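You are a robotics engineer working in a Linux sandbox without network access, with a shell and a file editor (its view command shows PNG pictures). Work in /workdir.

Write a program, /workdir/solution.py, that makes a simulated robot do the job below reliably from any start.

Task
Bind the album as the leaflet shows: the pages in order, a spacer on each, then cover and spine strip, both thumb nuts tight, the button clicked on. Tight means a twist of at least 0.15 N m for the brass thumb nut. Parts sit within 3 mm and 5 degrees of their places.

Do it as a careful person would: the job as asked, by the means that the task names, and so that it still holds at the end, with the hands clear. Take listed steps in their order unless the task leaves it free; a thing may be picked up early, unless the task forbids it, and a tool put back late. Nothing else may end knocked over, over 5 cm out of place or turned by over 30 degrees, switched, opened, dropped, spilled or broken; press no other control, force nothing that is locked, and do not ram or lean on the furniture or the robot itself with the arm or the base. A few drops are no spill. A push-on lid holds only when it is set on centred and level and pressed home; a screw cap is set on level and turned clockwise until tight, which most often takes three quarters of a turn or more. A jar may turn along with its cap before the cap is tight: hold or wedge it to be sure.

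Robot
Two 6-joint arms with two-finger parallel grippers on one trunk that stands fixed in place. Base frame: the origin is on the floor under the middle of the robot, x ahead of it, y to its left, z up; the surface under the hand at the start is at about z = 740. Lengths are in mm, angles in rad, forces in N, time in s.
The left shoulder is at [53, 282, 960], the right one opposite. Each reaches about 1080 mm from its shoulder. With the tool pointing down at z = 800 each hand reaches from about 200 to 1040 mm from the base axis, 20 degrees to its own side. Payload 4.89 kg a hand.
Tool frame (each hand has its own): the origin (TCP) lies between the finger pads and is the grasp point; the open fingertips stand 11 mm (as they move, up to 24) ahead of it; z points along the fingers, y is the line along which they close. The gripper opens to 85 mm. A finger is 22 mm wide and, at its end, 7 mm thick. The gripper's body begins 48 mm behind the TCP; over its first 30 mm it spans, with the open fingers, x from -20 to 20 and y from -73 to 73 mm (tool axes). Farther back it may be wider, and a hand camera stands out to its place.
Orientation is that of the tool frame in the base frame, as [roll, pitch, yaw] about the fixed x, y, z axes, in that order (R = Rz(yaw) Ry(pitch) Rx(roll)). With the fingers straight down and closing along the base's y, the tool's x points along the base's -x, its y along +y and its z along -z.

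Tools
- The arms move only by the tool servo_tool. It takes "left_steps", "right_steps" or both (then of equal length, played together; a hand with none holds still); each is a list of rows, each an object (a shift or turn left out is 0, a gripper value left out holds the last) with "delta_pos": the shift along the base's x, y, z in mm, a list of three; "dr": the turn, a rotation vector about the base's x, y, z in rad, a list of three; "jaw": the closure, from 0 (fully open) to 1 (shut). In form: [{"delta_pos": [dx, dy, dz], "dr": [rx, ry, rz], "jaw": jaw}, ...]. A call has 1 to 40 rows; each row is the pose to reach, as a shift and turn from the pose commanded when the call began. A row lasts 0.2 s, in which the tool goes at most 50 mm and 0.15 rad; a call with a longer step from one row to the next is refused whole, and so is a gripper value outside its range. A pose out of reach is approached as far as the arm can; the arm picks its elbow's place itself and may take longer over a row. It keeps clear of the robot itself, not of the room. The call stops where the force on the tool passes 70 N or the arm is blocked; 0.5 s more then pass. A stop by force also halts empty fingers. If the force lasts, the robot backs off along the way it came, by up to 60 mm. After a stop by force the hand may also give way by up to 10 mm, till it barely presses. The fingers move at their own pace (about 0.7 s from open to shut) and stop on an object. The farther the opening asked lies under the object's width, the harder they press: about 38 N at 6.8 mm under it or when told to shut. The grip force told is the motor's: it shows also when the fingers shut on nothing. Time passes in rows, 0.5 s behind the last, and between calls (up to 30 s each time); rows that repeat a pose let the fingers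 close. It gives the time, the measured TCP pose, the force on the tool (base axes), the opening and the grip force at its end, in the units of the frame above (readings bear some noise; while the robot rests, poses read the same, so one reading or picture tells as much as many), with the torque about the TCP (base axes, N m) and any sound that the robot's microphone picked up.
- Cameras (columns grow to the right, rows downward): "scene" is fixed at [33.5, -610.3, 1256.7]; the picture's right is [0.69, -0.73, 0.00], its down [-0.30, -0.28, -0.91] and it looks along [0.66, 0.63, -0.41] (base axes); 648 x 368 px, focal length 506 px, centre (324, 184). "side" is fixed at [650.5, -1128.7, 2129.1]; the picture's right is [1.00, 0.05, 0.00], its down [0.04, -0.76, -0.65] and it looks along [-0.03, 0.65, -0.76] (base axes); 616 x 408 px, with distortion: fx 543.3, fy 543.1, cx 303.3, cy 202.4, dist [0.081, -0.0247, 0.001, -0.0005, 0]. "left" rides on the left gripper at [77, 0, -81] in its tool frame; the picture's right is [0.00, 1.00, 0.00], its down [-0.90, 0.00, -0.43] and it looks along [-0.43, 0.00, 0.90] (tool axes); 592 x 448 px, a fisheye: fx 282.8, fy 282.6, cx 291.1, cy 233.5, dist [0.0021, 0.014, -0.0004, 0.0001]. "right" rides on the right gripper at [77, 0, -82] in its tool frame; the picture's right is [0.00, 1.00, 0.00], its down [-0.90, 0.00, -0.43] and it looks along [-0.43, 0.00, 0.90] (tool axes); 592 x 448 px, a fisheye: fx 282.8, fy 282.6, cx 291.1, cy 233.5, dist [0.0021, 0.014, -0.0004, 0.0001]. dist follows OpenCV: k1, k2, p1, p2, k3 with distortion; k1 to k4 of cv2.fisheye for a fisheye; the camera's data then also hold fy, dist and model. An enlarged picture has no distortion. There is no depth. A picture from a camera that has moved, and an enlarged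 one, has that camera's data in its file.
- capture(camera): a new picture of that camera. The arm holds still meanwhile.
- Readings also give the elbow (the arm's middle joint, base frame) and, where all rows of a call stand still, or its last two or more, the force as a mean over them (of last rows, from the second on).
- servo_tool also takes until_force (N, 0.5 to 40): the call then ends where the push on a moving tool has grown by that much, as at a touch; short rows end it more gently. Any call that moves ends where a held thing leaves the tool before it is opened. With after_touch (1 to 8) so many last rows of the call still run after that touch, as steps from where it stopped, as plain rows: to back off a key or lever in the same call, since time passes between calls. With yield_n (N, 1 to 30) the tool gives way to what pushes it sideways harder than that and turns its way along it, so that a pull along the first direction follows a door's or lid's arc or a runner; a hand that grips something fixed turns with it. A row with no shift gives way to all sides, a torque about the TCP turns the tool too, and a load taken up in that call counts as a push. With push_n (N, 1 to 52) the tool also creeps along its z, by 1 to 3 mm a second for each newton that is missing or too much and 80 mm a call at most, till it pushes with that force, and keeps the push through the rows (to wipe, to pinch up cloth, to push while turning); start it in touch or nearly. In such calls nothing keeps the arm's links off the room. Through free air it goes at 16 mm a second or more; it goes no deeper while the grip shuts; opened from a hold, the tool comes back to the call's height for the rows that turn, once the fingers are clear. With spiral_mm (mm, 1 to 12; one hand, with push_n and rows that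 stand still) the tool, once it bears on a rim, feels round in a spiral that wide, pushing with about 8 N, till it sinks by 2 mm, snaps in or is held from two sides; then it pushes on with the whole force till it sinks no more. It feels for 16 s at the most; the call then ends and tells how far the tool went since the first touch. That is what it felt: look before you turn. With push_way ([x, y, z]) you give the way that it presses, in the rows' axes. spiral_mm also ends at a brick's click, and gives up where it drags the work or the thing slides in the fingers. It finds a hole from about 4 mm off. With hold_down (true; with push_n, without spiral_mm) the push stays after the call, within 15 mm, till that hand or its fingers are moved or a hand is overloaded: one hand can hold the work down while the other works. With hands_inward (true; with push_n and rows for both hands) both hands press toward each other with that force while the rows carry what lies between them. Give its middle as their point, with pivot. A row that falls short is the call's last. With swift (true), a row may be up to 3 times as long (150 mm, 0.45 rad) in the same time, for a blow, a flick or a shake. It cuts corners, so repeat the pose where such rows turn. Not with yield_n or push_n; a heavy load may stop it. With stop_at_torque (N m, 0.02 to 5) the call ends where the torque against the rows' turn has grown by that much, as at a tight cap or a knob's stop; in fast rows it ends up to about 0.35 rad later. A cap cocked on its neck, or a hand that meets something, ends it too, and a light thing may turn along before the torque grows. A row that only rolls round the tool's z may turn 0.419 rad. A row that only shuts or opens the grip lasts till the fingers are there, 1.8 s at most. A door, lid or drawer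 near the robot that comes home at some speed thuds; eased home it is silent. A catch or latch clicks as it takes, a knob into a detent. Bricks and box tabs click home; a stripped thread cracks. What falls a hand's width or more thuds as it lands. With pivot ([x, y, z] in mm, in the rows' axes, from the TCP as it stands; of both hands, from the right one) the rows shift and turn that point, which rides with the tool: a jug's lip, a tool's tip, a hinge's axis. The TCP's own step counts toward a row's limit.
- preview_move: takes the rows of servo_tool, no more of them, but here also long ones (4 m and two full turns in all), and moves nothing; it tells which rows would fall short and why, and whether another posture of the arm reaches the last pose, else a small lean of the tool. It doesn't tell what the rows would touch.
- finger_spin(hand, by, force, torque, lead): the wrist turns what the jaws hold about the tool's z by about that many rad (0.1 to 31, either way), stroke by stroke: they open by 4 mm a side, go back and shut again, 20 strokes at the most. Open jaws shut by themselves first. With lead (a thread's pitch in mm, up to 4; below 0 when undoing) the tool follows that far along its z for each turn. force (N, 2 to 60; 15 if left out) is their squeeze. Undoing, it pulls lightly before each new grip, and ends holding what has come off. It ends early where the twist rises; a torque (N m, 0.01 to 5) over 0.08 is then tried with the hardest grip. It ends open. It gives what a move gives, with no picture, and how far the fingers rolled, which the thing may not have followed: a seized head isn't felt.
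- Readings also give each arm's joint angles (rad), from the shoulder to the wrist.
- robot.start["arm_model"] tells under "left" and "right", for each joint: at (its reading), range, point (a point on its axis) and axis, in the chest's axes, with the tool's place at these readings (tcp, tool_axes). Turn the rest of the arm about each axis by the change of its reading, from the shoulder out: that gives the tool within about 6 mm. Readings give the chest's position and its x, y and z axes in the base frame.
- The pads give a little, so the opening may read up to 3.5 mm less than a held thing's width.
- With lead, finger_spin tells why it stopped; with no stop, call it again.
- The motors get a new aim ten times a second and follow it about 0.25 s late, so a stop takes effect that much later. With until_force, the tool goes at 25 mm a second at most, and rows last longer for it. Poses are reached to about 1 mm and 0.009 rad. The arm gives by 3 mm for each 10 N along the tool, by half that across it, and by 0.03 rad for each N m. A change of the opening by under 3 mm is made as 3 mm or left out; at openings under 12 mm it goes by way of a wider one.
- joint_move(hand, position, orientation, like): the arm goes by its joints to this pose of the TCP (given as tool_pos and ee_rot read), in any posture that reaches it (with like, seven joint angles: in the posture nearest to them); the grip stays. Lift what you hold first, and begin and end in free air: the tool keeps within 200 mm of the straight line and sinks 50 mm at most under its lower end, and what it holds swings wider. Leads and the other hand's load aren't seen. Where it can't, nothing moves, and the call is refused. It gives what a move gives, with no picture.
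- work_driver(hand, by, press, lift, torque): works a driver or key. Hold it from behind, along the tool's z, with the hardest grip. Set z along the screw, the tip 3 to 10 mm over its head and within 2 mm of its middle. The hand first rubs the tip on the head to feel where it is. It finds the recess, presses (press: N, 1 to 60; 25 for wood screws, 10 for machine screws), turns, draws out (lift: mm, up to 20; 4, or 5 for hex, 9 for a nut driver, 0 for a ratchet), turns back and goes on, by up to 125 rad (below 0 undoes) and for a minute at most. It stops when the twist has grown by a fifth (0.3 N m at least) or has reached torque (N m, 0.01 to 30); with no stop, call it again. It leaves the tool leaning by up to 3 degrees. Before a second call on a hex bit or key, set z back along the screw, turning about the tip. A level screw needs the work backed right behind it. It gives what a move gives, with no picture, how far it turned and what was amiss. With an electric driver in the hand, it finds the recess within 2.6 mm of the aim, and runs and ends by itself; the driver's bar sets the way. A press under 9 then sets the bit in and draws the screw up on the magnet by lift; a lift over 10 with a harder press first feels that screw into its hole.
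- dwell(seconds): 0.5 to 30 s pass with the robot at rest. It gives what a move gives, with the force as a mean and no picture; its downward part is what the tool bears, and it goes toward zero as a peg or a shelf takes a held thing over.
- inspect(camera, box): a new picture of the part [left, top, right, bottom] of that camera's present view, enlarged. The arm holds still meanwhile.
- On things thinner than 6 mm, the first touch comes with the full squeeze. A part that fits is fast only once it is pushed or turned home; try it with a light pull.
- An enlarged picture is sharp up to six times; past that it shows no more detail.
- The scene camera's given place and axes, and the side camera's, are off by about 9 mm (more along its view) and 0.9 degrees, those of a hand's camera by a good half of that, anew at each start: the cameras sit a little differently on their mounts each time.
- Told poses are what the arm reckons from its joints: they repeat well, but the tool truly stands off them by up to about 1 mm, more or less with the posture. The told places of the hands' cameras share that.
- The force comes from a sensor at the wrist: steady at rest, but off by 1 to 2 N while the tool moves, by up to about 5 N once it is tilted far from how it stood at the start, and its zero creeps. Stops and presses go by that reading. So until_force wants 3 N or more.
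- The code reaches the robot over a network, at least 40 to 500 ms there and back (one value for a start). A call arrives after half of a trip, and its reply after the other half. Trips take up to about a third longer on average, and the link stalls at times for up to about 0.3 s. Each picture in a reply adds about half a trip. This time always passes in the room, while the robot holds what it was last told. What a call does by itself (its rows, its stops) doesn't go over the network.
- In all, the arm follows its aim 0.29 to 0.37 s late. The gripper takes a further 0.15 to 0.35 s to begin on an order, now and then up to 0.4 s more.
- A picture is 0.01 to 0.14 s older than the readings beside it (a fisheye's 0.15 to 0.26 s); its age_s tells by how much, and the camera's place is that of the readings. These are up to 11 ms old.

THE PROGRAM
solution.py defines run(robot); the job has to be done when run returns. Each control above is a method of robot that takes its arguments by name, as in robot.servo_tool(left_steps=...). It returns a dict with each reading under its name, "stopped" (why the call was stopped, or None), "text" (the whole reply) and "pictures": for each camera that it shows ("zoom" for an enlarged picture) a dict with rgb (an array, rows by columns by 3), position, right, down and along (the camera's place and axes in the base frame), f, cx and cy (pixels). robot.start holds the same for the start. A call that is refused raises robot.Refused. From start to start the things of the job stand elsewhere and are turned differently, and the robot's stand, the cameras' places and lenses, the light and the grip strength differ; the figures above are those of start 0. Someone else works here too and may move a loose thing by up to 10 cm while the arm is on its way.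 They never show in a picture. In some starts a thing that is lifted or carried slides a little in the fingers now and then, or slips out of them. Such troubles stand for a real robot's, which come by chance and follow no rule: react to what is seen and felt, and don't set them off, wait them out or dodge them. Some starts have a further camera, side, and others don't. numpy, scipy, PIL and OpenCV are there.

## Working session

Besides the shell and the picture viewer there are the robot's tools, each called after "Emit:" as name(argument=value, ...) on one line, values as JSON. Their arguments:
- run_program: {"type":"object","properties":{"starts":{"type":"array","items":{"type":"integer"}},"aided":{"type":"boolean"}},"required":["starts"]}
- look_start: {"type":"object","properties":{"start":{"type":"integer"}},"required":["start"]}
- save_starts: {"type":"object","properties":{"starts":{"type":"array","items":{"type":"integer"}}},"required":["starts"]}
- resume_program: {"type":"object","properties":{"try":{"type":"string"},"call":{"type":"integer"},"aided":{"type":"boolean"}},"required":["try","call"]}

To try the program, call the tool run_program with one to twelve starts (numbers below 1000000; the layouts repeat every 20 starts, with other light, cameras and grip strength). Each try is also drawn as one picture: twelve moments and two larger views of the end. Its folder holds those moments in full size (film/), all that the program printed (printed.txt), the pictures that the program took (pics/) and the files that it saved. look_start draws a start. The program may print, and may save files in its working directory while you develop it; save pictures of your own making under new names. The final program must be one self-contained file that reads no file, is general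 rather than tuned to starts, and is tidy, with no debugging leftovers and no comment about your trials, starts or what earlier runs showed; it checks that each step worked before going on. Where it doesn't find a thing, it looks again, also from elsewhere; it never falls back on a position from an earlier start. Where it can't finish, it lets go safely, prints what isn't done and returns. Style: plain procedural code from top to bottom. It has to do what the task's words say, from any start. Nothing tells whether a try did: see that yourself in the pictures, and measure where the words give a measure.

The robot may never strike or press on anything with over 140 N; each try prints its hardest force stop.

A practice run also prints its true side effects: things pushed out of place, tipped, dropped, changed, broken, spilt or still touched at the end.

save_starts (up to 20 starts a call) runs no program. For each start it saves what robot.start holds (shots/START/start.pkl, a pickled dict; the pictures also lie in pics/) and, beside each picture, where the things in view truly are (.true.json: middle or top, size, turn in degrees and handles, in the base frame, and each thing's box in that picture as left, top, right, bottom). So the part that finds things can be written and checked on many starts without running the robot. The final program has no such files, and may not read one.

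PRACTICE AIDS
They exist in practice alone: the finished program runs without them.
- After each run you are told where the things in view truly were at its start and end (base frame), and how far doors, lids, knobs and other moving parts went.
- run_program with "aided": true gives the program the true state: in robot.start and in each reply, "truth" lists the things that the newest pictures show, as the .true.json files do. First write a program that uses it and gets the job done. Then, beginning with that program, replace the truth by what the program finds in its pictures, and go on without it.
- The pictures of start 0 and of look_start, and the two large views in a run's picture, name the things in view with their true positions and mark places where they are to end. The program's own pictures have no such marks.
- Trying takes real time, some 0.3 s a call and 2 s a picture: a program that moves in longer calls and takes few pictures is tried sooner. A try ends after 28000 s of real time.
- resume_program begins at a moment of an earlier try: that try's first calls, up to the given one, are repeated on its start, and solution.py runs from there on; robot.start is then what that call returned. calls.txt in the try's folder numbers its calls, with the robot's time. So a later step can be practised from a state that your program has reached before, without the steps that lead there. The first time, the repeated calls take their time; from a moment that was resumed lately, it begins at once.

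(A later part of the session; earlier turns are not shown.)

```bash
cd /workdir; ls -la . src dev runs; cat src/1_head.py
```

```text
.:
total 40
drwxr-xr-x  8 agent agent 4096 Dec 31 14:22 .
drwxr-xr-x 22 root  root  4096 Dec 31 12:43 ..
drwxr-xr-x  2 agent agent 4096 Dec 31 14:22 dev
drwxr-xr-x  2 agent agent 4096 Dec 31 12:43 pics
drwxr-xr-x 10 agent agent 4096 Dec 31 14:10 runs
drwxr-xr-x 22 agent agent 4096 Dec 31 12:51 shots
-rw-r--r--  1 agent agent 5746 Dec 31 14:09 solution.py
drwxr-xr-x  2 agent agent 4096 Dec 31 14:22 src
drwxr-xr-x  3 agent agent 4096 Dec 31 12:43 start0

dev:
total 56
drwxr-xr-x 2 agent agent 4096 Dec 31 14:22 .
drwxr-xr-x 8 agent agent 4096 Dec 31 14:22 ..
-rw-r--r-- 1 agent agent 1231 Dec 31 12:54 base.py
-rw-r--r-- 1 agent agent 3281 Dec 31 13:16 cam.py
-rw-r--r-- 1 agent agent 2829 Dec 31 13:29 head.py
-rw-r--r-- 1 agent agent  813 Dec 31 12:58 mont.py
-rw-r--r-- 1 agent agent  457 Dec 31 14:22 mount0.pkl
-rw-r--r-- 1 agent agent  457 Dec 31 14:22 mount11.pkl
-rw-r--r-- 1 agent agent  457 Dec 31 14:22 mount2.pkl
-rw-r--r-- 1 agent agent  457 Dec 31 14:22 mount9.pkl
-rw-r--r-- 1 agent agent 2072 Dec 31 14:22 off.py
-rw-r--r-- 1 agent agent 2170 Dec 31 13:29 small.py
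-rw-r--r-- 1 agent agent 5505 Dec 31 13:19 stage1.py

runs:
total 40
drwxr-xr-x 10 agent agent 4096 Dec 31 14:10 .
drwxr-xr-x  8 agent agent 4096 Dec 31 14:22 ..
drwxr-xr-x  4 agent agent 4096 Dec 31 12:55 002_start0
drwxr-xr-x  4 agent agent 4096 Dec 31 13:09 003_start0
drwxr-xr-x  4 agent agent 4096 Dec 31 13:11 004_start0
drwxr-xr-x  4 agent agent 4096 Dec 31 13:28 005_start0
drwxr-xr-x  4 agent agent 4096 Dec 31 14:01 006_start0
drwxr-xr-x  4 agent agent 4096 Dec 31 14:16 007_start11
drwxr-xr-x  4 agent agent 4096 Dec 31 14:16 007_start2
drwxr-xr-x  4 agent agent 4096 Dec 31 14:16 007_start9

src:
total 32
drwxr-xr-x 2 agent agent  4096 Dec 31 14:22 .
drwxr-xr-x 8 agent agent  4096 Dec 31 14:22 ..
-rw-r--r-- 1 agent agent  3725 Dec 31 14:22 1_head.py
-rw-r--r-- 1 agent agent 17517 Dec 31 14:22 3_vision.py
"""Binds the album: pages and spacers onto the posts, cover, spine strip, two thumb nuts, button.

Lengths are in mm. A pose is a 4 x 4 matrix. A part's frame has its origin under the part's
middle, z up, and, on the flat parts, x along the length and y toward the spine.
"""
import cv2
import numpy as np
from scipy.optimize import least_squares
from scipy.spatial.transform import Rotation

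# The leaflet's steps 2 to 11.
STACK = ["green page", "spacer", "pink page", "spacer", "yellow page", "spacer",
         "blue page", "spacer", "front cover", "spine strip"]

# Flat parts: width, thickness, colour.
FLAT = {"back cover": (54, 3.0, "white"), "front cover": (54, 3.0, "navy"),
        "green page": (54, 2.4, "green"), "pink page": (54, 2.4, "pink"),
        "yellow page": (54, 2.4, "yellow"), "blue page": (54, 2.4, "blue"),
        "spacer": (16, 4.0, "kraft"), "spine strip": (16, 3.0, "red")}
LENGTH, HOLE_X, HOLE_INSET, HOLE_RADIUS, PHOTO_HEIGHT = 120, 40, 8, 3.1, 4.0

# Round parts: cylinders as (radius, bottom, top), heights at which the bore opens, colour.
ROUND = {"nut": ([(5.5, 0, 4), (11.4, 4, 13)], [0, 13], "brass"),
         "button": ([(9.0, 0, 9.4), (10.4, 9.4, 12.2)], [0], "white")}
ROUND_HEIGHT, BORE_RADIUS = 13.0, 2.7

# The tips of the posts on the back cover and of the stud on the front cover.
POSTS = np.array([[-40.0, 19, 43], [40, 19, 43]])
STUD = np.array([0.0, -8, 10])
THREAD_PITCH = 0.8

# Colours: ranges of hue (degrees), saturation, and brightness relative to the mat.
COLOURS = {"mat": ((132, 180), (0.22, 1), (0, 1.9)), "green": ((75, 118), (0.25, 1), (0.7, 9)),
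           "pink": ((-55, 2), (0.07, 0.42), (1.2, 9)), "red": ((-12, 12), (0.5, 1), (0.4, 9)),
           "yellow": ((44, 62), (0.35, 1), (1, 9)), "kraft": ((26, 43), (0.35, 1), (0.8, 9)),
           "blue": ((185, 222), (0.22, 1), (1.5, 9)), "navy": ((210, 240), (0.25, 1), (0.2, 1.7)),
           "brass": ((32, 68), (0.3, 1), (0.5, 9)), "white": ((-180, 360), (-1, 0.27), (1.3, 9))}

MAT_HEIGHT = 749.0      # first guess; measured once the cameras are calibrated
MAT_BLUE = 0.81         # the mat's blue over its green under neutral light
REST_HEIGHT = 10.0      # the flat parts wait this far above the mat
JIG_HEIGHT = 12.0       # and the back cover this far
SIDE = {"left": 1, "right": -1}
UP = np.array([0.0, 0, 1])

state = {}


class Unfinished(Exception):
    """The job cannot be taken any further."""


# ---------------------------------------------------------------- poses

def make_pose(position=(0, 0, 0), axes=np.eye(3)):
    pose = np.eye(4)
    pose[:3, :3], pose[:3, 3] = axes, position
    return pose


def turn(order, *angles):
    return Rotation.from_euler(order, angles).as_matrix().reshape(3, 3)


def apply(pose, points):
    return np.asarray(points, float) @ pose[:3, :3].T + pose[:3, 3]


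def shifted(pose, shift):
    return make_pose(pose[:3, 3] + shift, pose[:3, :3])


def nudged(pose, step):
    """The pose after a shift (step[:3]) and a turn (step[3:]) in its own axes."""
    return pose @ make_pose(step[:3], Rotation.from_rotvec(step[3:]).as_matrix())


def yaw_of(pose):
    return np.arctan2(-pose[0, 1], pose[1, 1])


def tilt_of(pose):
    return np.arccos(np.clip(pose[2, 2], -1, 1))


def wrapped(angle):
    return (angle + np.pi) % (2 * np.pi) - np.pi


def unit(vectors):
    return vectors / np.maximum(np.linalg.norm(vectors, axis=-1, keepdims=True), 1e-9)


def lattice(xs, ys, zs):
    return np.stack(np.meshgrid(xs, ys, zs, indexing="ij"), -1).reshape(-1, 3).astype(float)


def downward(yaw=0.0, pitch=0.0):
    """Tool axes with the fingers down; a positive pitch raises the camera's side."""
    return turn("ZY", yaw, pitch) @ np.diag([-1.0, 1, -1])
```

```bash
cd /workdir; cat src/3_vision.py
```

```text
# ---------------------------------------------------------------- pictures

def told_camera(picture):
    axes = np.stack([picture["right"], picture["down"], picture["along"]], 1)
    return make_pose(picture["position"], Rotation.from_matrix(axes).as_matrix())


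def make_view(hand, picture):
    """A hand camera's picture with the poses of the tool and of the calibrated camera."""
    arm = state[hand]
    tool = told_camera(picture) @ np.linalg.inv(arm["told mount"])
    tool[:3, 3] = reading(hand, "tool_pos")
    return dict(picture, hand=hand, tool=tool, camera=tool @ arm["mount"])


def project(view, points):
    """Pixels (as array indices: column, row) at which points of the base frame are seen."""
    x, y, z = np.moveaxis((points - view["camera"][:3, 3]) @ view["camera"][:3, :3], -1, 0)
    if view.get("model") == "fisheye":
        radius = np.hypot(x, y) + 1e-9
        angle = np.minimum(np.arctan2(radius, z), 1.5)
        scale = angle * np.polyval([*view["dist"][::-1], 1], angle ** 2) / radius
    else:
        scale = 1 / np.maximum(z, 1)
    return np.stack([view["cx"] - 0.5 + view["f"] * x * scale,
                     view["cy"] - 0.5 + view.get("fy", view["f"]) * y * scale], -1)


def sample(image, pixels):
    grid = np.atleast_2d(pixels[..., 0]), np.atleast_2d(pixels[..., 1])
    values = cv2.remap(image, *(np.float32(g) for g in grid), cv2.INTER_LINEAR)
    return values.reshape(pixels.shape[:-1] + image.shape[2:])


def plane(centre, half_x, half_y, cell):
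    """A level grid of points about the centre; rows run along x, columns along y."""
    xs, ys = np.arange(-half_x, half_x + 1e-6, cell), np.arange(-half_y, half_y + 1e-6, cell)
    return (lattice(xs, ys, [0]) + centre).reshape(len(xs), len(ys), 3)


def photograph(robot, hand, points=None):
    """The hand camera's whole view, or an enlarged one that takes in the points."""
    if points is None:
        return make_view(hand, robot.capture(camera=hand)["pictures"][hand])
    lens = dict(state[hand]["lens"], camera=tool_pose(hand) @ state[hand]["mount"])
    pixels, size = project(lens, points), np.array(lens["rgb"].shape[1::-1])
    low = np.clip(pixels.min(0) - 4, 0, size - 40)
    high = np.clip(pixels.max(0) + 4, low + 40, size)
    box = [int(v) for v in (*low, *high)]
    return make_view(hand, robot.inspect(camera=hand, box=box)["pictures"]["zoom"])


def mat_colour(rgb):
    hue, saturation, value = cv2.split(cv2.cvtColor(np.float32(rgb), cv2.COLOR_RGB2HSV))
    green = (hue > 110) & (hue < 190) & (saturation > 0.2) & (value > 30)
    return np.median(rgb[green], 0) if green.mean() > 0.01 else np.array([50.0, 90, 73])


def colour_map(view, colour):
    """How well each pixel has that colour, from 0 to 1."""
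    def within(values, limits, margin):
        return np.clip(1 + np.minimum(values - limits[0], limits[1] - values) / margin, 0, 1)

    if "hsv" not in view:
        rgb = cv2.GaussianBlur(np.float32(view["rgb"]), (0, 0), 0.8)
        hue, saturation, value = cv2.split(cv2.cvtColor(rgb * state[view["hand"]]["balance"], cv2.COLOR_RGB2HSV))
        view["hsv"] = (hue + 80) % 360 - 80, saturation, value / mat_colour(rgb[::4, ::4])[1]
        view["glare"] = np.float32(rgb[..., :2].min(2) > 246)
    if colour not in view:
        match = np.prod([within(*each) for each in zip(view["hsv"], COLOURS[colour], (10, 0.06, 0.3))], 0)
        glare = {"white": 0.8, "pink": 0.6, "brass": 0.8, "kraft": 0.6}.get(colour, 0)
        view[colour] = np.float32(np.maximum(match, glare * view["glare"]))
    return view[colour]


def edge_strength(view, pixels, normals):
    """The colour's change across the normals at the pixels, in multiples of the picture's grain."""
    if "slopes" not in view:
        rgb = cv2.GaussianBlur(np.float32(view["rgb"]), (0, 0), 1.0)
        slopes = [cv2.Sobel(rgb, -1, 1, 0) / 8, cv2.Sobel(rgb, -1, 0, 1) / 8]
        grain = max(0.6, np.median(np.linalg.norm(slopes[0][::4, ::4], axis=2)))
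        view["slopes"] = [np.float32(slope / grain) for slope in slopes]
    across = sum(sample(view["slopes"][k], pixels) * normals[..., k, None] for k in (0, 1))
    return np.linalg.norm(across, axis=-1)


# ---------------------------------------------------------------- what the parts look like

def circle(centre, radius, count):
    """Points on a level circle, and the ways outward from them."""
    angles = (np.arange(count) + 0.5) * 2 * np.pi / count
    outward = np.stack([np.cos(angles), np.sin(angles), np.zeros(count)], 1)
    return np.asarray(centre) + radius * outward, outward


def rectangle(half_x, half_y, height, corner=3):
    """Points on a level rectangle's sides, and the ways outward from them."""
    ends = lattice([-half_x, half_x], np.linspace(corner - half_y, half_y - corner, 14), [height])
    sides = lattice(np.linspace(corner - half_x, half_x - corner, 36), [-half_y, half_y], [height])
    return np.vstack([ends, sides]), np.vstack([np.sign(ends) * [1, 0, 0], np.sign(sides) * [0, 1, 0]])


def holes_of(name):
    width, thickness, _ = FLAT[name]
    return lattice([-HOLE_X, HOLE_X], [width / 2 - HOLE_INSET], [thickness])


def flat_edges(name, eye):
    width, thickness, _ = FLAT[name]
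    points, outward = rectangle(LENGTH / 2, width / 2, thickness)
    if name != "back cover":
        for hole in holes_of(name):
            rim, away = circle(hole, HOLE_RADIUS, 36)
            points, outward = np.vstack([points, rim]), np.vstack([outward, -away])
    # An edge whose side wall shows beside it can't be told from the wall's lower edge.
    wall = thickness * np.sum((eye - points) * outward, 1) / max(eye[2] - thickness, 1)
    return points[wall < 0.3], np.cross(UP, outward[wall < 0.3])


def round_edges(cylinders, bores, eye):
    points, tangents = [], []
    across = unit(np.cross(UP, eye))
    for radius, bottom, top in cylinders:
        for height in {bottom, top}:
            rim, outward = circle(UP * height, radius, int(20 + 2.5 * radius))
            points.append(rim)
            tangents.append(np.cross(UP, outward))
        for height in np.arange(bottom + 0.7, top - 0.5, 0.8):
            points.append([UP * height + across * radius, UP * height - across * radius])
            tangents.append([UP, UP])
    for height in bores:
        rim, outward = circle(UP * height, BORE_RADIUS, 32)
        points.append(rim)
        tangents.append(np.cross(UP, outward))
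    points, tangents = np.vstack(points), np.vstack(tangents)
    sight = points[:, None] + unit(eye - points)[:, None] * np.geomspace(0.1, 25, 30)[:, None]
    hidden = np.zeros(len(points), bool)
    for radius, bottom, top in cylinders:
        inside = np.hypot(sight[..., 0], sight[..., 1]) < radius
        hidden |= (inside & (sight[..., 2] > bottom) & (sight[..., 2] < top)).any(1)
    return points[~hidden], tangents[~hidden]


def edges_of(name, eye):
    """Points and tangents of the edges that are seen from the eye, all in the part's frame."""
    if name in FLAT:
        return flat_edges(name, eye)
    if name in ROUND:
        return round_edges(*ROUND[name][:2], eye)
    points, tangents = [], []
    for tip in POSTS:
        rim, along = round_edges([(2.5, -8, -1), (1.55, 0, 0)], [], eye - tip)
        outline = (rim[:, 2] > -7.5) & ((rim[:, 2] != -1) | (rim[:, :2] @ (eye - tip)[:2] < 0))
        points.append(rim[outline] + tip)
        tangents.append(along[outline])
    return np.vstack(points), np.vstack(tangents)


def patches_of(name):
    """Colour patches in the part's frame: points, colour, and the weight that they count with."""
    if name in ROUND:
        disc = np.vstack([circle(UP * 10, radius, 4 * radius)[0] for radius in (4, 6, 8)])
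        around, colour = circle(UP * 10, 17, 48)[0], ROUND[name][2]
        return [(disc, colour, 0.8), (around, "mat", 0.2), (around, colour, -0.4)]
    width, top, colour = FLAT[name]
    spine = lattice(np.arange(-56, 57, 4), width / 2 - np.array([3, 8, 13]), [top])
    around = rectangle(LENGTH / 2 + 12, width / 2 + 11, top)[0]
    if name == "back cover":
        face = lattice(np.arange(-56, 57, 8), np.arange(-24, 25, 6), [top])
        jig = lattice([-66, -64, 64, 66], np.arange(-30, 31, 4), [top])
        return [(face, colour, 0.55), (jig, "kraft", 0.25), (around, "mat", 0.2)]
    holes = np.vstack([circle(hole, 1, 4)[0] for hole in holes_of(name)])
    patches = [(rectangle(LENGTH / 2 - 1.7, width / 2 - 1.7, top)[0], colour, 0.35),
               (rectangle(LENGTH / 2 + 2.5, width / 2 + 2.5, top)[0], colour, -0.3),
               (around, "mat", 0.2), (holes, colour, -0.1)]
    if "page" in name:
        photo = lattice(np.arange(-30, 31, 4), [-20, -18, 4, 6], [top + PHOTO_HEIGHT])
        return patches + [(spine, colour, 0.3), (photo, "white", 0.15)]
    if name == "front cover":
        label = lattice(np.arange(30, 55, 4), np.arange(-20, 5, 4), [top])
        return patches + [(spine, colour, 0.3), (label, "white", 0.15)]
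    return patches + [(spine, colour, 0.45)]


# ---------------------------------------------------------------- finding and measuring

def detect(view, name, grid, count=4):
    """The likeliest level poses of the part on a grid of points, by colour, each with its score."""
    cell, radius = grid[1, 0, 0] - grid[0, 0, 0], 20 if name in ROUND else 84
    patches = patches_of(name)
    pixels = project(view, grid + UP * patches[0][0][0, 2])
    maps = {colour: sample(colour_map(view, colour), pixels) for _, colour, _ in patches}
    middle = int(radius / cell)
    yaws = [0.0] if name in ROUND else np.radians(np.arange(-90, 270 if FLAT[name][0] > 20 else 90, 5))
    scores = []
    for yaw in yaws:
        kernels = {colour: np.zeros((2 * middle + 1,) * 2, np.float32) for colour in maps}
        for points, colour, weight in patches:
            cells = np.rint(points @ turn("z", yaw).T / cell).astype(int) + middle
            np.add.at(kernels[colour], (cells[:, 0], cells[:, 1]), weight / len(points))
        scores.append(sum(cv2.filter2D(maps[c], -1, kernels[c], borderType=cv2.BORDER_CONSTANT) for c in maps))
    best, which = np.max(scores, 0), np.argmax(scores, 0)
    found = []
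    while len(found) < count and best.max() > 0.35:
        at = np.unravel_index(best.argmax(), best.shape)
        pose = make_pose(grid[at], turn("z", yaws[which[at]]))
        found.append((best[at], pose))
        local = np.abs(apply(np.linalg.inv(pose), grid))
        best[(local[..., 0] < 0.8 * radius) & (local[..., 1] < 16)] = 0
    return found


def search(views, name, pose, spread, seed=0):
    """The pose near the given one whose colour patches match best, by a narrowing random search."""
    random = np.random.default_rng(seed)
    mean, scatter = np.zeros(6), np.diag(np.square(spread))
    patches = patches_of(name)
    for _ in range(12):
        steps = random.multivariate_normal(mean, scatter, 400)
        turns = Rotation.from_rotvec(steps[:, 3:]).as_matrix().transpose(0, 2, 1)
        score = -0.003 * np.sum(np.square(steps / spread), 1)
        for points, colour, weight in patches:
            placed = apply(pose, points @ turns + steps[:, None, :3])
            for view in views if colour != "mat" else []:
                score += weight * sample(colour_map(view, colour), project(view, placed)).mean(1)
        best = steps[np.argsort(-score)[:40]]
        mean, scatter = best.mean(0), 0.8 * np.cov(best.T) + 0.2 * scatter
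    return nudged(pose, mean)


def seen_edges(view, name, pose):
    """The part's edge points in view, their pixels, their normals there, and pixels per mm."""
    points, tangents = edges_of(name, apply(np.linalg.inv(pose), view["camera"][:3, 3]))
    pixels = project(view, apply(pose, points))
    along = unit(project(view, apply(pose, points + 0.1 * tangents)) - pixels)
    depth = apply(np.linalg.inv(view["camera"]) @ pose, points)[:, 2]
    return points, pixels, along[:, ::-1] * [1, -1], view["f"] / np.maximum(depth, 1)


def refine(views, name, pose, spread, spans=(2.0, 1.2, 0.7, 0.5)):
    """Fits the part's edges to those in the views. Gives the pose and the share of edges found."""
    start, step, offsets = pose, np.zeros(6), np.linspace(-1, 1, 33)
    for span in spans:
        matches = []
        for view in views:
            points, pixels, normals, scale = seen_edges(view, name, pose)
            reach = normals * (span * scale)[:, None]
            strength = edge_strength(view, pixels[:, None] + offsets[:, None] * reach[:, None], normals[:, None])
            peaks = (strength[:, 1:-1] >= strength[:, :-2]) & (strength[:, 1:-1] > strength[:, 2:])
            strength = strength[:, 1:-1] * peaks
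            best = np.argmax(np.sqrt(strength) * (1 - 0.5 * offsets[1:-1] ** 2), 1)
            trust = np.clip(strength[np.arange(len(best)), best] / 2.5 - 1, 0, 1)
            matches.append((view, points, pixels + offsets[best + 1, None] * reach, normals / scale[:, None], trust))

        def misfit(trial):
            placed = nudged(start, trial)
            return np.concatenate([np.sum((project(v, apply(placed, p)) - edge) * n, 1) for v, p, edge, n, _ in matches])

        trust = np.concatenate([match[4] for match in matches])
        slopes = np.stack([(misfit(step + 1e-4 * axis) - misfit(step)) / 1e-4 for axis in np.eye(6)], 1)
        prior = np.diag(np.square(0.3 / np.asarray(spread)))
        for tolerance in span * np.array([1, 0.5, 0.25, 0.25]):
            errors = misfit(step)
            weighted = slopes.T * trust / (1 + np.square(errors / tolerance))
            step = step - np.linalg.solve(weighted @ slopes + prior, weighted @ errors + prior @ step)
        pose = nudged(start, step)
    return pose, np.mean(trust * (np.abs(misfit(step)) < 0.3))


def measure_flat(views, name, pose, spread, enough):
    """A flat part's pose, from a guess that is good to about the spread, with the share of edges found."""
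    best = refine(views, name, pose, spread)
    for seed in range(3):
        if best[1] >= enough:
            break
        other = refine(views, name, search(views, name, pose, np.array(spread), seed), spread)
        best = max(best, other, key=lambda fit: fit[1])
    return best


def measure_round(views, name, guesses, shifts, spread):
    """Tries each guess of a round part's pose at each of the shifts, then fits the best ones."""
    trials = []
    for pose in guesses:
        score = 0
        for view in views:
            points, _, normals, _ = seen_edges(view, name, pose)
            strength = edge_strength(view, project(view, apply(pose, points) + shifts[:, None]), normals)
            score = score + np.sum(strength / (strength + 8), 1) / np.sqrt(len(points))
        trials.append((score.max(), shifted(pose, shifts[score.argmax()])))
    fits = []
    for _, pose in sorted(trials, key=lambda trial: -trial[0])[:5]:
        pose, support = refine(views, name, pose, spread, (1.0, 0.7, 0.5))
        strength = np.concatenate([edge_strength(view, *seen_edges(view, name, pose)[1:3]) for view in views])
        fits.append((np.sum(strength / (strength + 8)) / np.sqrt(len(strength)), pose, support))
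    return max(fits, key=lambda fit: fit[0])[1:]


def resting_poses(name, place):
    """The ways in which a round part can lie with its middle over that place."""
    lean, height = (np.pi / 2, 11.3) if name == "nut" else (1.39, 10.0)
    ways = [(np.eye(3), 6.5), (turn("y", np.pi), 6.5)]
    ways += [(turn("ZY", yaw, lean), height) for yaw in np.radians(np.arange(0, 360, 12))]
    return [make_pose(place + UP * height - axes[:, 2] * ROUND_HEIGHT / 2, axes) for axes, height in ways]


def solve_mount(views, centre, mount):
    """The camera's pose on the tool that makes the sight lines to matched details meet."""
    grid = plane(centre, 110, 130, 0.35)
    finder = cv2.SIFT_create(1500, contrastThreshold=0.02)
    details = []
    for view in views:
        image = sample(cv2.cvtColor(view["rgb"], cv2.COLOR_RGB2GRAY), project(view, grid))
        keys, looks = finder.detectAndCompute(image, cv2.erode(np.uint8(image > 0), np.ones((15, 15))))
        if len(keys) < 20:
            return None
        places = grid[0, 0] + 0.35 * np.array([[key.pt[1], key.pt[0], 0] for key in keys])
        details.append((places, looks, unit(apply(np.linalg.inv(view["camera"]), places))))
    tools, rays = [], []
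    for i, (places, looks, sights) in enumerate(details):
        for j, (other_places, other_looks, other_sights) in enumerate(details[:i]):
            for first, second in cv2.BFMatcher().knnMatch(looks, other_looks, 2):
                a, b = first.queryIdx, first.trainIdx
                if first.distance < 0.7 * second.distance and np.linalg.norm(places[a] - other_places[b]) < 40:
                    tools.append([views[i]["tool"], views[j]["tool"]])
                    rays.append([sights[a], other_sights[b]])
    tools, rays = np.array(tools), np.array(rays)
    if len(rays) < 60:
        return None

    def gaps(trial):
        cameras = tools @ nudged(mount, trial)
        ways = np.einsum("nkij,nkj->nki", cameras[..., :3, :3], rays)
        return np.sum((cameras[:, 0, :3, 3] - cameras[:, 1, :3, 3]) * unit(np.cross(ways[:, 0], ways[:, 1])), 1)

    step = np.zeros(6)
    for tolerance in (3, 0.4, 0.1):
        step = least_squares(gaps, step, loss="cauchy", f_scale=tolerance, x_scale=[1] * 3 + [0.005] * 3).x
    sound = np.median(np.abs(gaps(step))) < 0.35 and np.linalg.norm(step[:3]) < 25
    return nudged(mount, step) if sound else None
```

```bash
cd /workdir; cat dev/off.py; cat dev/head.py; cat dev/stage1.py; cat dev/small.py; cat dev/mont.py
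```

```text
"""Offline harness for the stage-1 data (data.pkl)."""
import sys, pickle, time, os, glob
import numpy as np, cv2
sys.path.insert(0,'/workdir/dev')
from mont import mont
np.set_printoptions(precision=2,suppress=True,linewidth=200)
for f in sorted(glob.glob('/workdir/src/*.py')): exec(compile(open(f).read(),f,'exec'))
if 'reading' not in globals():
    def reading(h,k): return state['reply'][h+'_'+k]
    def tool_pose(h): return make_pose(reading(h,'tool_pos'),turn('xyz',*reading(h,'ee_rot')))
def init(s):
    d=pickle.load(open(f'/workdir/shots/{s}/start.pkl','rb')); state['reply']=d
    for h in SIDE:
        p=d['pictures'][h]; m=np.linalg.inv(tool_pose(h))@told_camera(p); c=mat_colour(p['rgb']); w=MAT_BLUE*c[1]/c[2]
        state[h]={'told mount':m,'mount':m,'lens':p,'balance':np.float32([1/w,1,w])}
    return d
def V(d):
    state['reply']=d['read']; return make_view(d['hand'],d['pic'])
def load(run,s):
    init(s); D=pickle.load(open(f'/workdir/runs/{run}_start{s}/data.pkl','rb'))
    cf=f'/workdir/dev/mount{s}.pkl'
    if not os.path.exists(cf):
        B=np.array([t for t in D[2]['truth'] if 'back' in t['name']][0]['centre']); B[2]=763
        pickle.dump({h:solve_mount([V(d) for d in D if d['tag']=='cal' and d['hand']==h],B+[15,70*SIDE[h],0],state[h]['mount']) for h in SIDE},open(cf,'wb'))
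    for h,m in pickle.load(open(cf,'rb')).items(): state[h]['mount']=m
    return D
def short(n):
    for k in list(FLAT)+list(ROUND):
        if all(w in n.split() for w in k.split()): return k
def draw(view,name,pose,im=None,crop=False):
    im=view['rgb'].copy() if im is None else im
    px=seen_edges(view,name,pose)[1]
    for u in px: cv2.circle(im,tuple(np.rint(np.clip(u,-1e4,1e4)*8).astype(int)),6,(255,0,255),-1,cv2.LINE_AA,3)
    if crop:
        c=(px.min(0)+px.max(0))/2; r=(px.max(0)-px.min(0)).max()*0.7
        im=cv2.resize(cv2.getRectSubPix(im,(int(2*r),int(2*r)),tuple(map(float,c))),(crop,crop),interpolation=cv2.INTER_AREA)
    return im
def fmt(P): return f"{P[:3,3]} {np.degrees(Rotation.from_matrix(P[:3,:3]).as_euler('xyz'))}"
import numpy as np, cv2, pickle
from scipy.spatial.transform import Rotation as Rot
np.set_printoptions(precision=1,suppress=True,linewidth=200)
S={'aim':{}}; DATA=[]; LOG=[]
MA=np.array([[0,1,0],[-0.9026,0,-0.4304],[-0.4304,0,0.9026]]).T; MP=np.array([76.8,0,-81.7])
def log(*a): LOG.append(' '.join(str(x) for x in a))
def pose(h):
    r=S['r']; return np.array(r[h+'_tool_pos'],float),Rot.from_euler('xyz',r[h+'_ee_rot']).as_matrix()
def down(yaw=0.0,pitch=0.0):
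    return Rot.from_euler('ZY',[yaw,pitch]).as_matrix()@np.diag([-1.0,1.0,-1.0])
def reach(w): return np.interp(w,[0,16,22,35,54,70,85],[23.9,24.3,24.3,23.4,20.3,16.3,11.2])
def extra(r):
    t=r['text'].split('\n'); i=[k for k,l in enumerate(t) if l.startswith('chest axes')]
    return [l for l in t if 'sound' in l]+t[i[0]+1:]
def show(tag,h):
    r=S['r']; log(tag,r['clock'],r[h+'_tool_pos'],'F',r[h+'_wrist_force'],'T',r[h+'_wrist_torque'],'w',r[h+'_width'],r[h+'_grip_force'],extra(r) or '')
def move(robot,h,p=None,R=None,w=None,step=40.0,hold=1,**kw):
    p0,R0=S['aim'][h]
    p=p0 if p is None else np.array(p,float); R=R0 if R is None else R
    d=p-p0; rv=Rot.from_matrix(R@R0.T).as_rotvec()
    n=int(min(40-hold,max(1,np.ceil(np.linalg.norm(d)/step),np.ceil(np.linalg.norm(rv)/0.14))))
    rows=[dict(delta_pos=(d*(i+1)/n).tolist(),dr=(rv*(i+1)/n).tolist()) for i in range(n)]
    rows+=[dict(rows[-1]) for _ in range(hold)]
    if w is not None:
        for r in rows: r['jaw']=float(np.clip(1-w/85,0,1))
    r=S['r']=robot.servo_tool(**{h+'_steps':rows},**kw)
    q,Q=pose(h)
    if r['stopped'] or 'push_n' in kw: S['aim'][h]=(q,R0 if not rv.any() else Q)
    else: S['aim'][h]=(p+0.3*(q-p),R)
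    if r['stopped'] and 'until_force' not in kw: show('!!STOP',h)
    return r
def shot(robot,h,tag,P=None,box=None):
    if P is not None:
        p,R=pose(h); q=(np.array(P)-p-R@MP)@(R@MA)
        r=np.hypot(q[:,0],q[:,1]); uv=q[:,:2]*(np.arctan2(r,q[:,2])/r)[:,None]*283+[291,233]
        box=[int(v) for v in np.clip([*uv.min(0)-15,*uv.max(0)+15],0,[592,448,592,448])]
    r=robot.capture(camera=h) if box is None else robot.inspect(camera=h,box=box)
    for t in r['truth']: t.pop('box',None)
    DATA.append(dict(tag=tag,hand=h,pic=list(r['pictures'].values())[0],truth=r['truth'],read={k:v for k,v in S['r'].items() if k not in('pictures','truth','text')}))
    return r['truth']
def corners(c,hx,hy): return np.array(c)+np.array([[a*hx,b*hy,0] for a in(-1,1) for b in(-1,1)])
def near(T,name,c):
    L=[t for t in T if t['name']==name]
    return min(L,key=lambda t:np.linalg.norm(np.array(t['centre'])-c)) if L else None
def brief(t): return t and (t['centre'],t['yaw'],t['tilt'],t['foot_top_z'])
def run(robot):
    try: job(robot)
    finally:
        pickle.dump(DATA,open('data.pkl','wb')); open('log.txt','w').write('\n'.join(LOG)+'\n')
import numpy as np, cv2, pickle
from scipy.spatial.transform import Rotation as Rot
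np.set_printoptions(precision=1,suppress=True,linewidth=200)
S={'aim':{}}; DATA=[]; LOG=[]
MA=np.array([[0,1,0],[-0.9026,0,-0.4304],[-0.4304,0,0.9026]]).T; MP=np.array([76.8,0,-81.7])
def log(*a): LOG.append(' '.join(str(x) for x in a))
def pose(h):
    r=S['r']; return np.array(r[h+'_tool_pos'],float),Rot.from_euler('xyz',r[h+'_ee_rot']).as_matrix()
def down(yaw=0.0,pitch=0.0):
    return Rot.from_euler('ZY',[yaw,pitch]).as_matrix()@np.diag([-1.0,1.0,-1.0])
def reach(w): return np.interp(w,[0,16,22,35,54,70,85],[23.9,24.3,24.3,23.4,20.3,16.3,11.2])
def extra(r):
    t=r['text'].split('\n'); i=[k for k,l in enumerate(t) if l.startswith('chest axes')]
    return [l for l in t if 'sound' in l]+t[i[0]+1:]
def show(tag,h):
    r=S['r']; log(tag,r['clock'],r[h+'_tool_pos'],'F',r[h+'_wrist_force'],'T',r[h+'_wrist_torque'],'w',r[h+'_width'],r[h+'_grip_force'],extra(r) or '')
def move(robot,h,p=None,R=None,w=None,step=40.0,hold=1,**kw):
    p0,R0=S['aim'][h]
    p=p0 if p is None else np.array(p,float); R=R0 if R is None else R
    d=p-p0; rv=Rot.from_matrix(R@R0.T).as_rotvec()
    n=int(min(40-hold,max(1,np.ceil(np.linalg.norm(d)/step),np.ceil(np.linalg.norm(rv)/0.14))))
    rows=[dict(delta_pos=(d*(i+1)/n).tolist(),dr=(rv*(i+1)/n).tolist()) for i in range(n)]
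    rows+=[dict(rows[-1]) for _ in range(hold)]
    if w is not None:
        for r in rows: r['jaw']=float(np.clip(1-w/85,0,1))
    r=S['r']=robot.servo_tool(**{h+'_steps':rows},**kw)
    q,Q=pose(h)
    if r['stopped'] or 'push_n' in kw: S['aim'][h]=(q,R0 if not rv.any() else Q)
    else: S['aim'][h]=(p+0.3*(q-p),R)
    if r['stopped'] and 'until_force' not in kw: show('!!STOP',h)
    return r
def shot(robot,h,tag,P=None,box=None):
    if P is not None:
        p,R=pose(h); q=(np.array(P)-p-R@MP)@(R@MA)
        r=np.hypot(q[:,0],q[:,1]); uv=q[:,:2]*(np.arctan2(r,q[:,2])/r)[:,None]*283+[291,233]
        box=[int(v) for v in np.clip([*uv.min(0)-15,*uv.max(0)+15],0,[592,448,592,448])]
    r=robot.capture(camera=h) if box is None else robot.inspect(camera=h,box=box)
    for t in r['truth']: t.pop('box',None)
    DATA.append(dict(tag=tag,hand=h,pic=list(r['pictures'].values())[0],truth=r['truth'],read={k:v for k,v in S['r'].items() if k not in('pictures','truth','text')}))
    return r['truth']
def corners(c,hx,hy): return np.array(c)+np.array([[a*hx,b*hy,0] for a in(-1,1) for b in(-1,1)])
def near(T,name,c):
    L=[t for t in T if t['name']==name]
    return min(L,key=lambda t:np.linalg.norm(np.array(t['centre'])-c)) if L else None
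def brief(t): return t and (t['centre'],t['yaw'],t['tilt'],t['foot_top_z'])
def run(robot):
    try: job(robot)
    finally:
        pickle.dump(DATA,open('data.pkl','wb')); open('log.txt','w').write('\n'.join(LOG)+'\n')
def job(robot):
    S['r']=robot.start
    for h in('left','right'): S['aim'][h]=(pose(h)[0],down())
    T=robot.start['truth']
    B=np.array(near(T,'album back cover',0)['centre']); B[2]=764
    side={'left':1,'right':-1}
    def park(h): move(robot,h,B+[0,330*side[h],150],down(),w=85)
    for h in side:
        move(robot,h,B+[60,250*side[h],250],hold=2); shot(robot,h,'survey')
    for h in side: park(h)
    for h in side:
        move(robot,h,B+[90,30*side[h],250],hold=2); shot(robot,h,'survey')
        for d,yaw,pitch in [([-30,0,120],0,0.35),([20,0,110],1.2,0),([40,0,120],0,-0.35),([20,0,110],-1.2,0)]:
            move(robot,h,B+d+[0,60*side[h],0],down(yaw,pitch),hold=2); shot(robot,h,'cal',box=[146,60,436,330])
        move(robot,h,B+[20,0,90],down(),hold=2); shot(robot,h,'back',corners(B,70,40))
        park(h)
    sp=[t for t in T if t['name']=='kraft spacer']
    seq=[]
    for c,s in zip(('green','pink','yellow','blue'),sp): seq+=[near(T,c+' album page',0),s]
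    seq+=[near(T,'album front cover',0),near(T,'red spine strip',0)]
    top=764; clear=764; DEP=3
    for t in seq:
        n=t['name']; c=np.array(t['centre']); h='left' if c[1]>B[1] else 'right'; W=t['size'][0]
        th=2.5 if 'page' in n else 4 if 'spacer' in n else 3
        c[2]=t['foot_top_z'][0]
        move(robot,h,c+[15,0,90],down(),w=85,hold=2)
        t=near(shot(robot,h,'pre '+n,corners(c,70,W/2+10)),n,c); log('==',n,brief(t))
        c[:2]=t['centre'][:2]
        up=reach(W)-DEP
        move(robot,h,c+[0,0,up+25],w=W+14,hold=3)
        move(robot,h,c+[0,0,up],step=5,until_force=5); show('down',h)
        move(robot,h,w=W-8,hold=5); show('grip',h)
        move(robot,h,c+[0,0,up+58],step=20)
        goal=B+[0,27-W/2,0]
        move(robot,h,[goal[0],B[1]+55-(W/2-8),817+up],step=30,hold=2); show('stage',h)
        p=pose(h)[0]
        t=near(shot(robot,h,'held '+n,corners(p-[0,0,up],66,W/2+5)),n,p); log('  held',brief(t))
        move(robot,h,[goal[0],goal[1],812+up],step=15,hold=2); show('hover',h)
        move(robot,h,[goal[0],goal[1],clear+1+reach(W)],step=2.5,until_force=5); show('placed',h)
        move(robot,h,S['aim'][h][0]+[0,0,0],w=W+8,hold=4); show('open',h)
        move(robot,h,[goal[0],goal[1],840],step=20)
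        move(robot,h,[B[0]+20,B[1]+10,top+90],w=85,hold=4)
        top+=th; clear=top+(4 if 'page' in n else 0)
        t=near(shot(robot,h,'after '+n,corners([B[0],B[1],top],70,40)),n,B); log('  after',brief(t))
        if h=='left' or 'spacer' in n: park(h)
    h='right'
    move(robot,h,[B[0]+50,B[1]+19,860],hold=2); shot(robot,h,'posts',corners([B[0],B[1]+10,800],50,25))
    move(robot,h,B+[90,0,250],hold=2); shot(robot,h,'survey')

def small(robot,B,T):
    h='right'
    nuts=[t for t in T if t['name']=='brass thumb nut']; but=near(T,'ivory cover button',0)
    for k,t in enumerate(nuts+[but]):
        n=t['name']; c=np.array(t['centre']); c[2]=749
        move(robot,h,c+[0,0,95],down(),w=85,hold=2)
        t=near(shot(robot,h,'pre '+n,corners(c+[0,0,10],45,45)),n,c); log('==',n,brief(t))
        c[:2]=t['centre'][:2]
        up=reach(22)+2
        move(robot,h,c+[0,0,up+25],w=34,hold=3)
        move(robot,h,c+[0,0,up],step=5,until_force=5); show('down',h)
        move(robot,h,w=10,hold=5); show('grip',h)
        move(robot,h,c+[0,0,up+65],step=20)
        goal=B+([-40,19,0],[40,19,0],[0,-7.5,0])[k]
        move(robot,h,[goal[0],B[1]+55,814+up],step=30,hold=2); show('stage',h)
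        p=pose(h)[0]
        t=near(shot(robot,h,'held '+n,corners(p-[0,0,up-10],22,22)),n,p); log('  held',brief(t))
        move(robot,h,[goal[0],goal[1],810+up],step=15,hold=2); show('hover',h)
        shot(robot,h,'hover '+n,corners(pose(h)[0]-[0,0,up-10],22,22))
        move(robot,h,[goal[0],goal[1],792+up],step=2,until_force=5); show('placed',h)
        move(robot,h,hold=5,push_n=8); show('push',h)
        t=near(shot(robot,h,'on '+n,corners(pose(h)[0]-[0,0,up-10],22,22)),n,pose(h)[0]); log('  on',brief(t))
        if k<2:
            for j in range(4):
                r=S['r']=robot.finger_spin(hand=h,by=(6.3,31,31,31)[j],force=15,torque=0.25,lead=1.0); show('spin',h); log(r[h+'_ee_rot'],r['stopped'],[k for k in r if k[:4] not in('left','righ')])
                S['aim'][h]=pose(h)
                t=near(shot(robot,h,'spun '+n,corners(pose(h)[0]-[0,0,up-10],22,22)),n,pose(h)[0]); log('  spun',brief(t))
                if t['foot_top_z'][0]<797: break
        else:
            for f in (15,25,35,45):
                move(robot,h,hold=5,push_n=f); show(f'push{f}',h)
                if 'click' in S['r']['text']: break
        move(robot,h,w=34,hold=4); show('open',h)
        move(robot,h,[goal[0],goal[1],860],step=20)
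        move(robot,h,[B[0]+30,B[1]+10,885],down(),w=85,hold=4)
        t=near(shot(robot,h,'after '+n,corners([B[0],B[1],800],70,40)),n,goal); log('  after',brief(t))
import sys
from PIL import Image, ImageDraw
import os
def mont(files, out, cols=2, scale=1.0, label=True):
    ims=[Image.open(f).convert('RGB') if isinstance(f,str) else Image.fromarray(f) for f in files]
    W=max(i.size[0] for i in ims); H=max(i.size[1] for i in ims)
    rows=(len(ims)+cols-1)//cols
    M=Image.new('RGB',(W*cols,H*rows))
    for i,im in enumerate(ims):
        M.paste(im,((i%cols)*W,(i//cols)*H))
    if scale!=1: M=M.resize((int(M.size[0]*scale),int(M.size[1]*scale)),Image.LANCZOS)
    d=ImageDraw.Draw(M)
    for i,f in enumerate(files):
        if label: d.text(((i%cols)*W*scale+2,(i//cols)*H*scale+2),os.path.basename(f) if isinstance(f,str) else str(i),fill=(255,0,255))
    M.save(out)
if __name__=='__main__':
    mont(sys.argv[4:],sys.argv[1],int(sys.argv[2]),float(sys.argv[3]))
```

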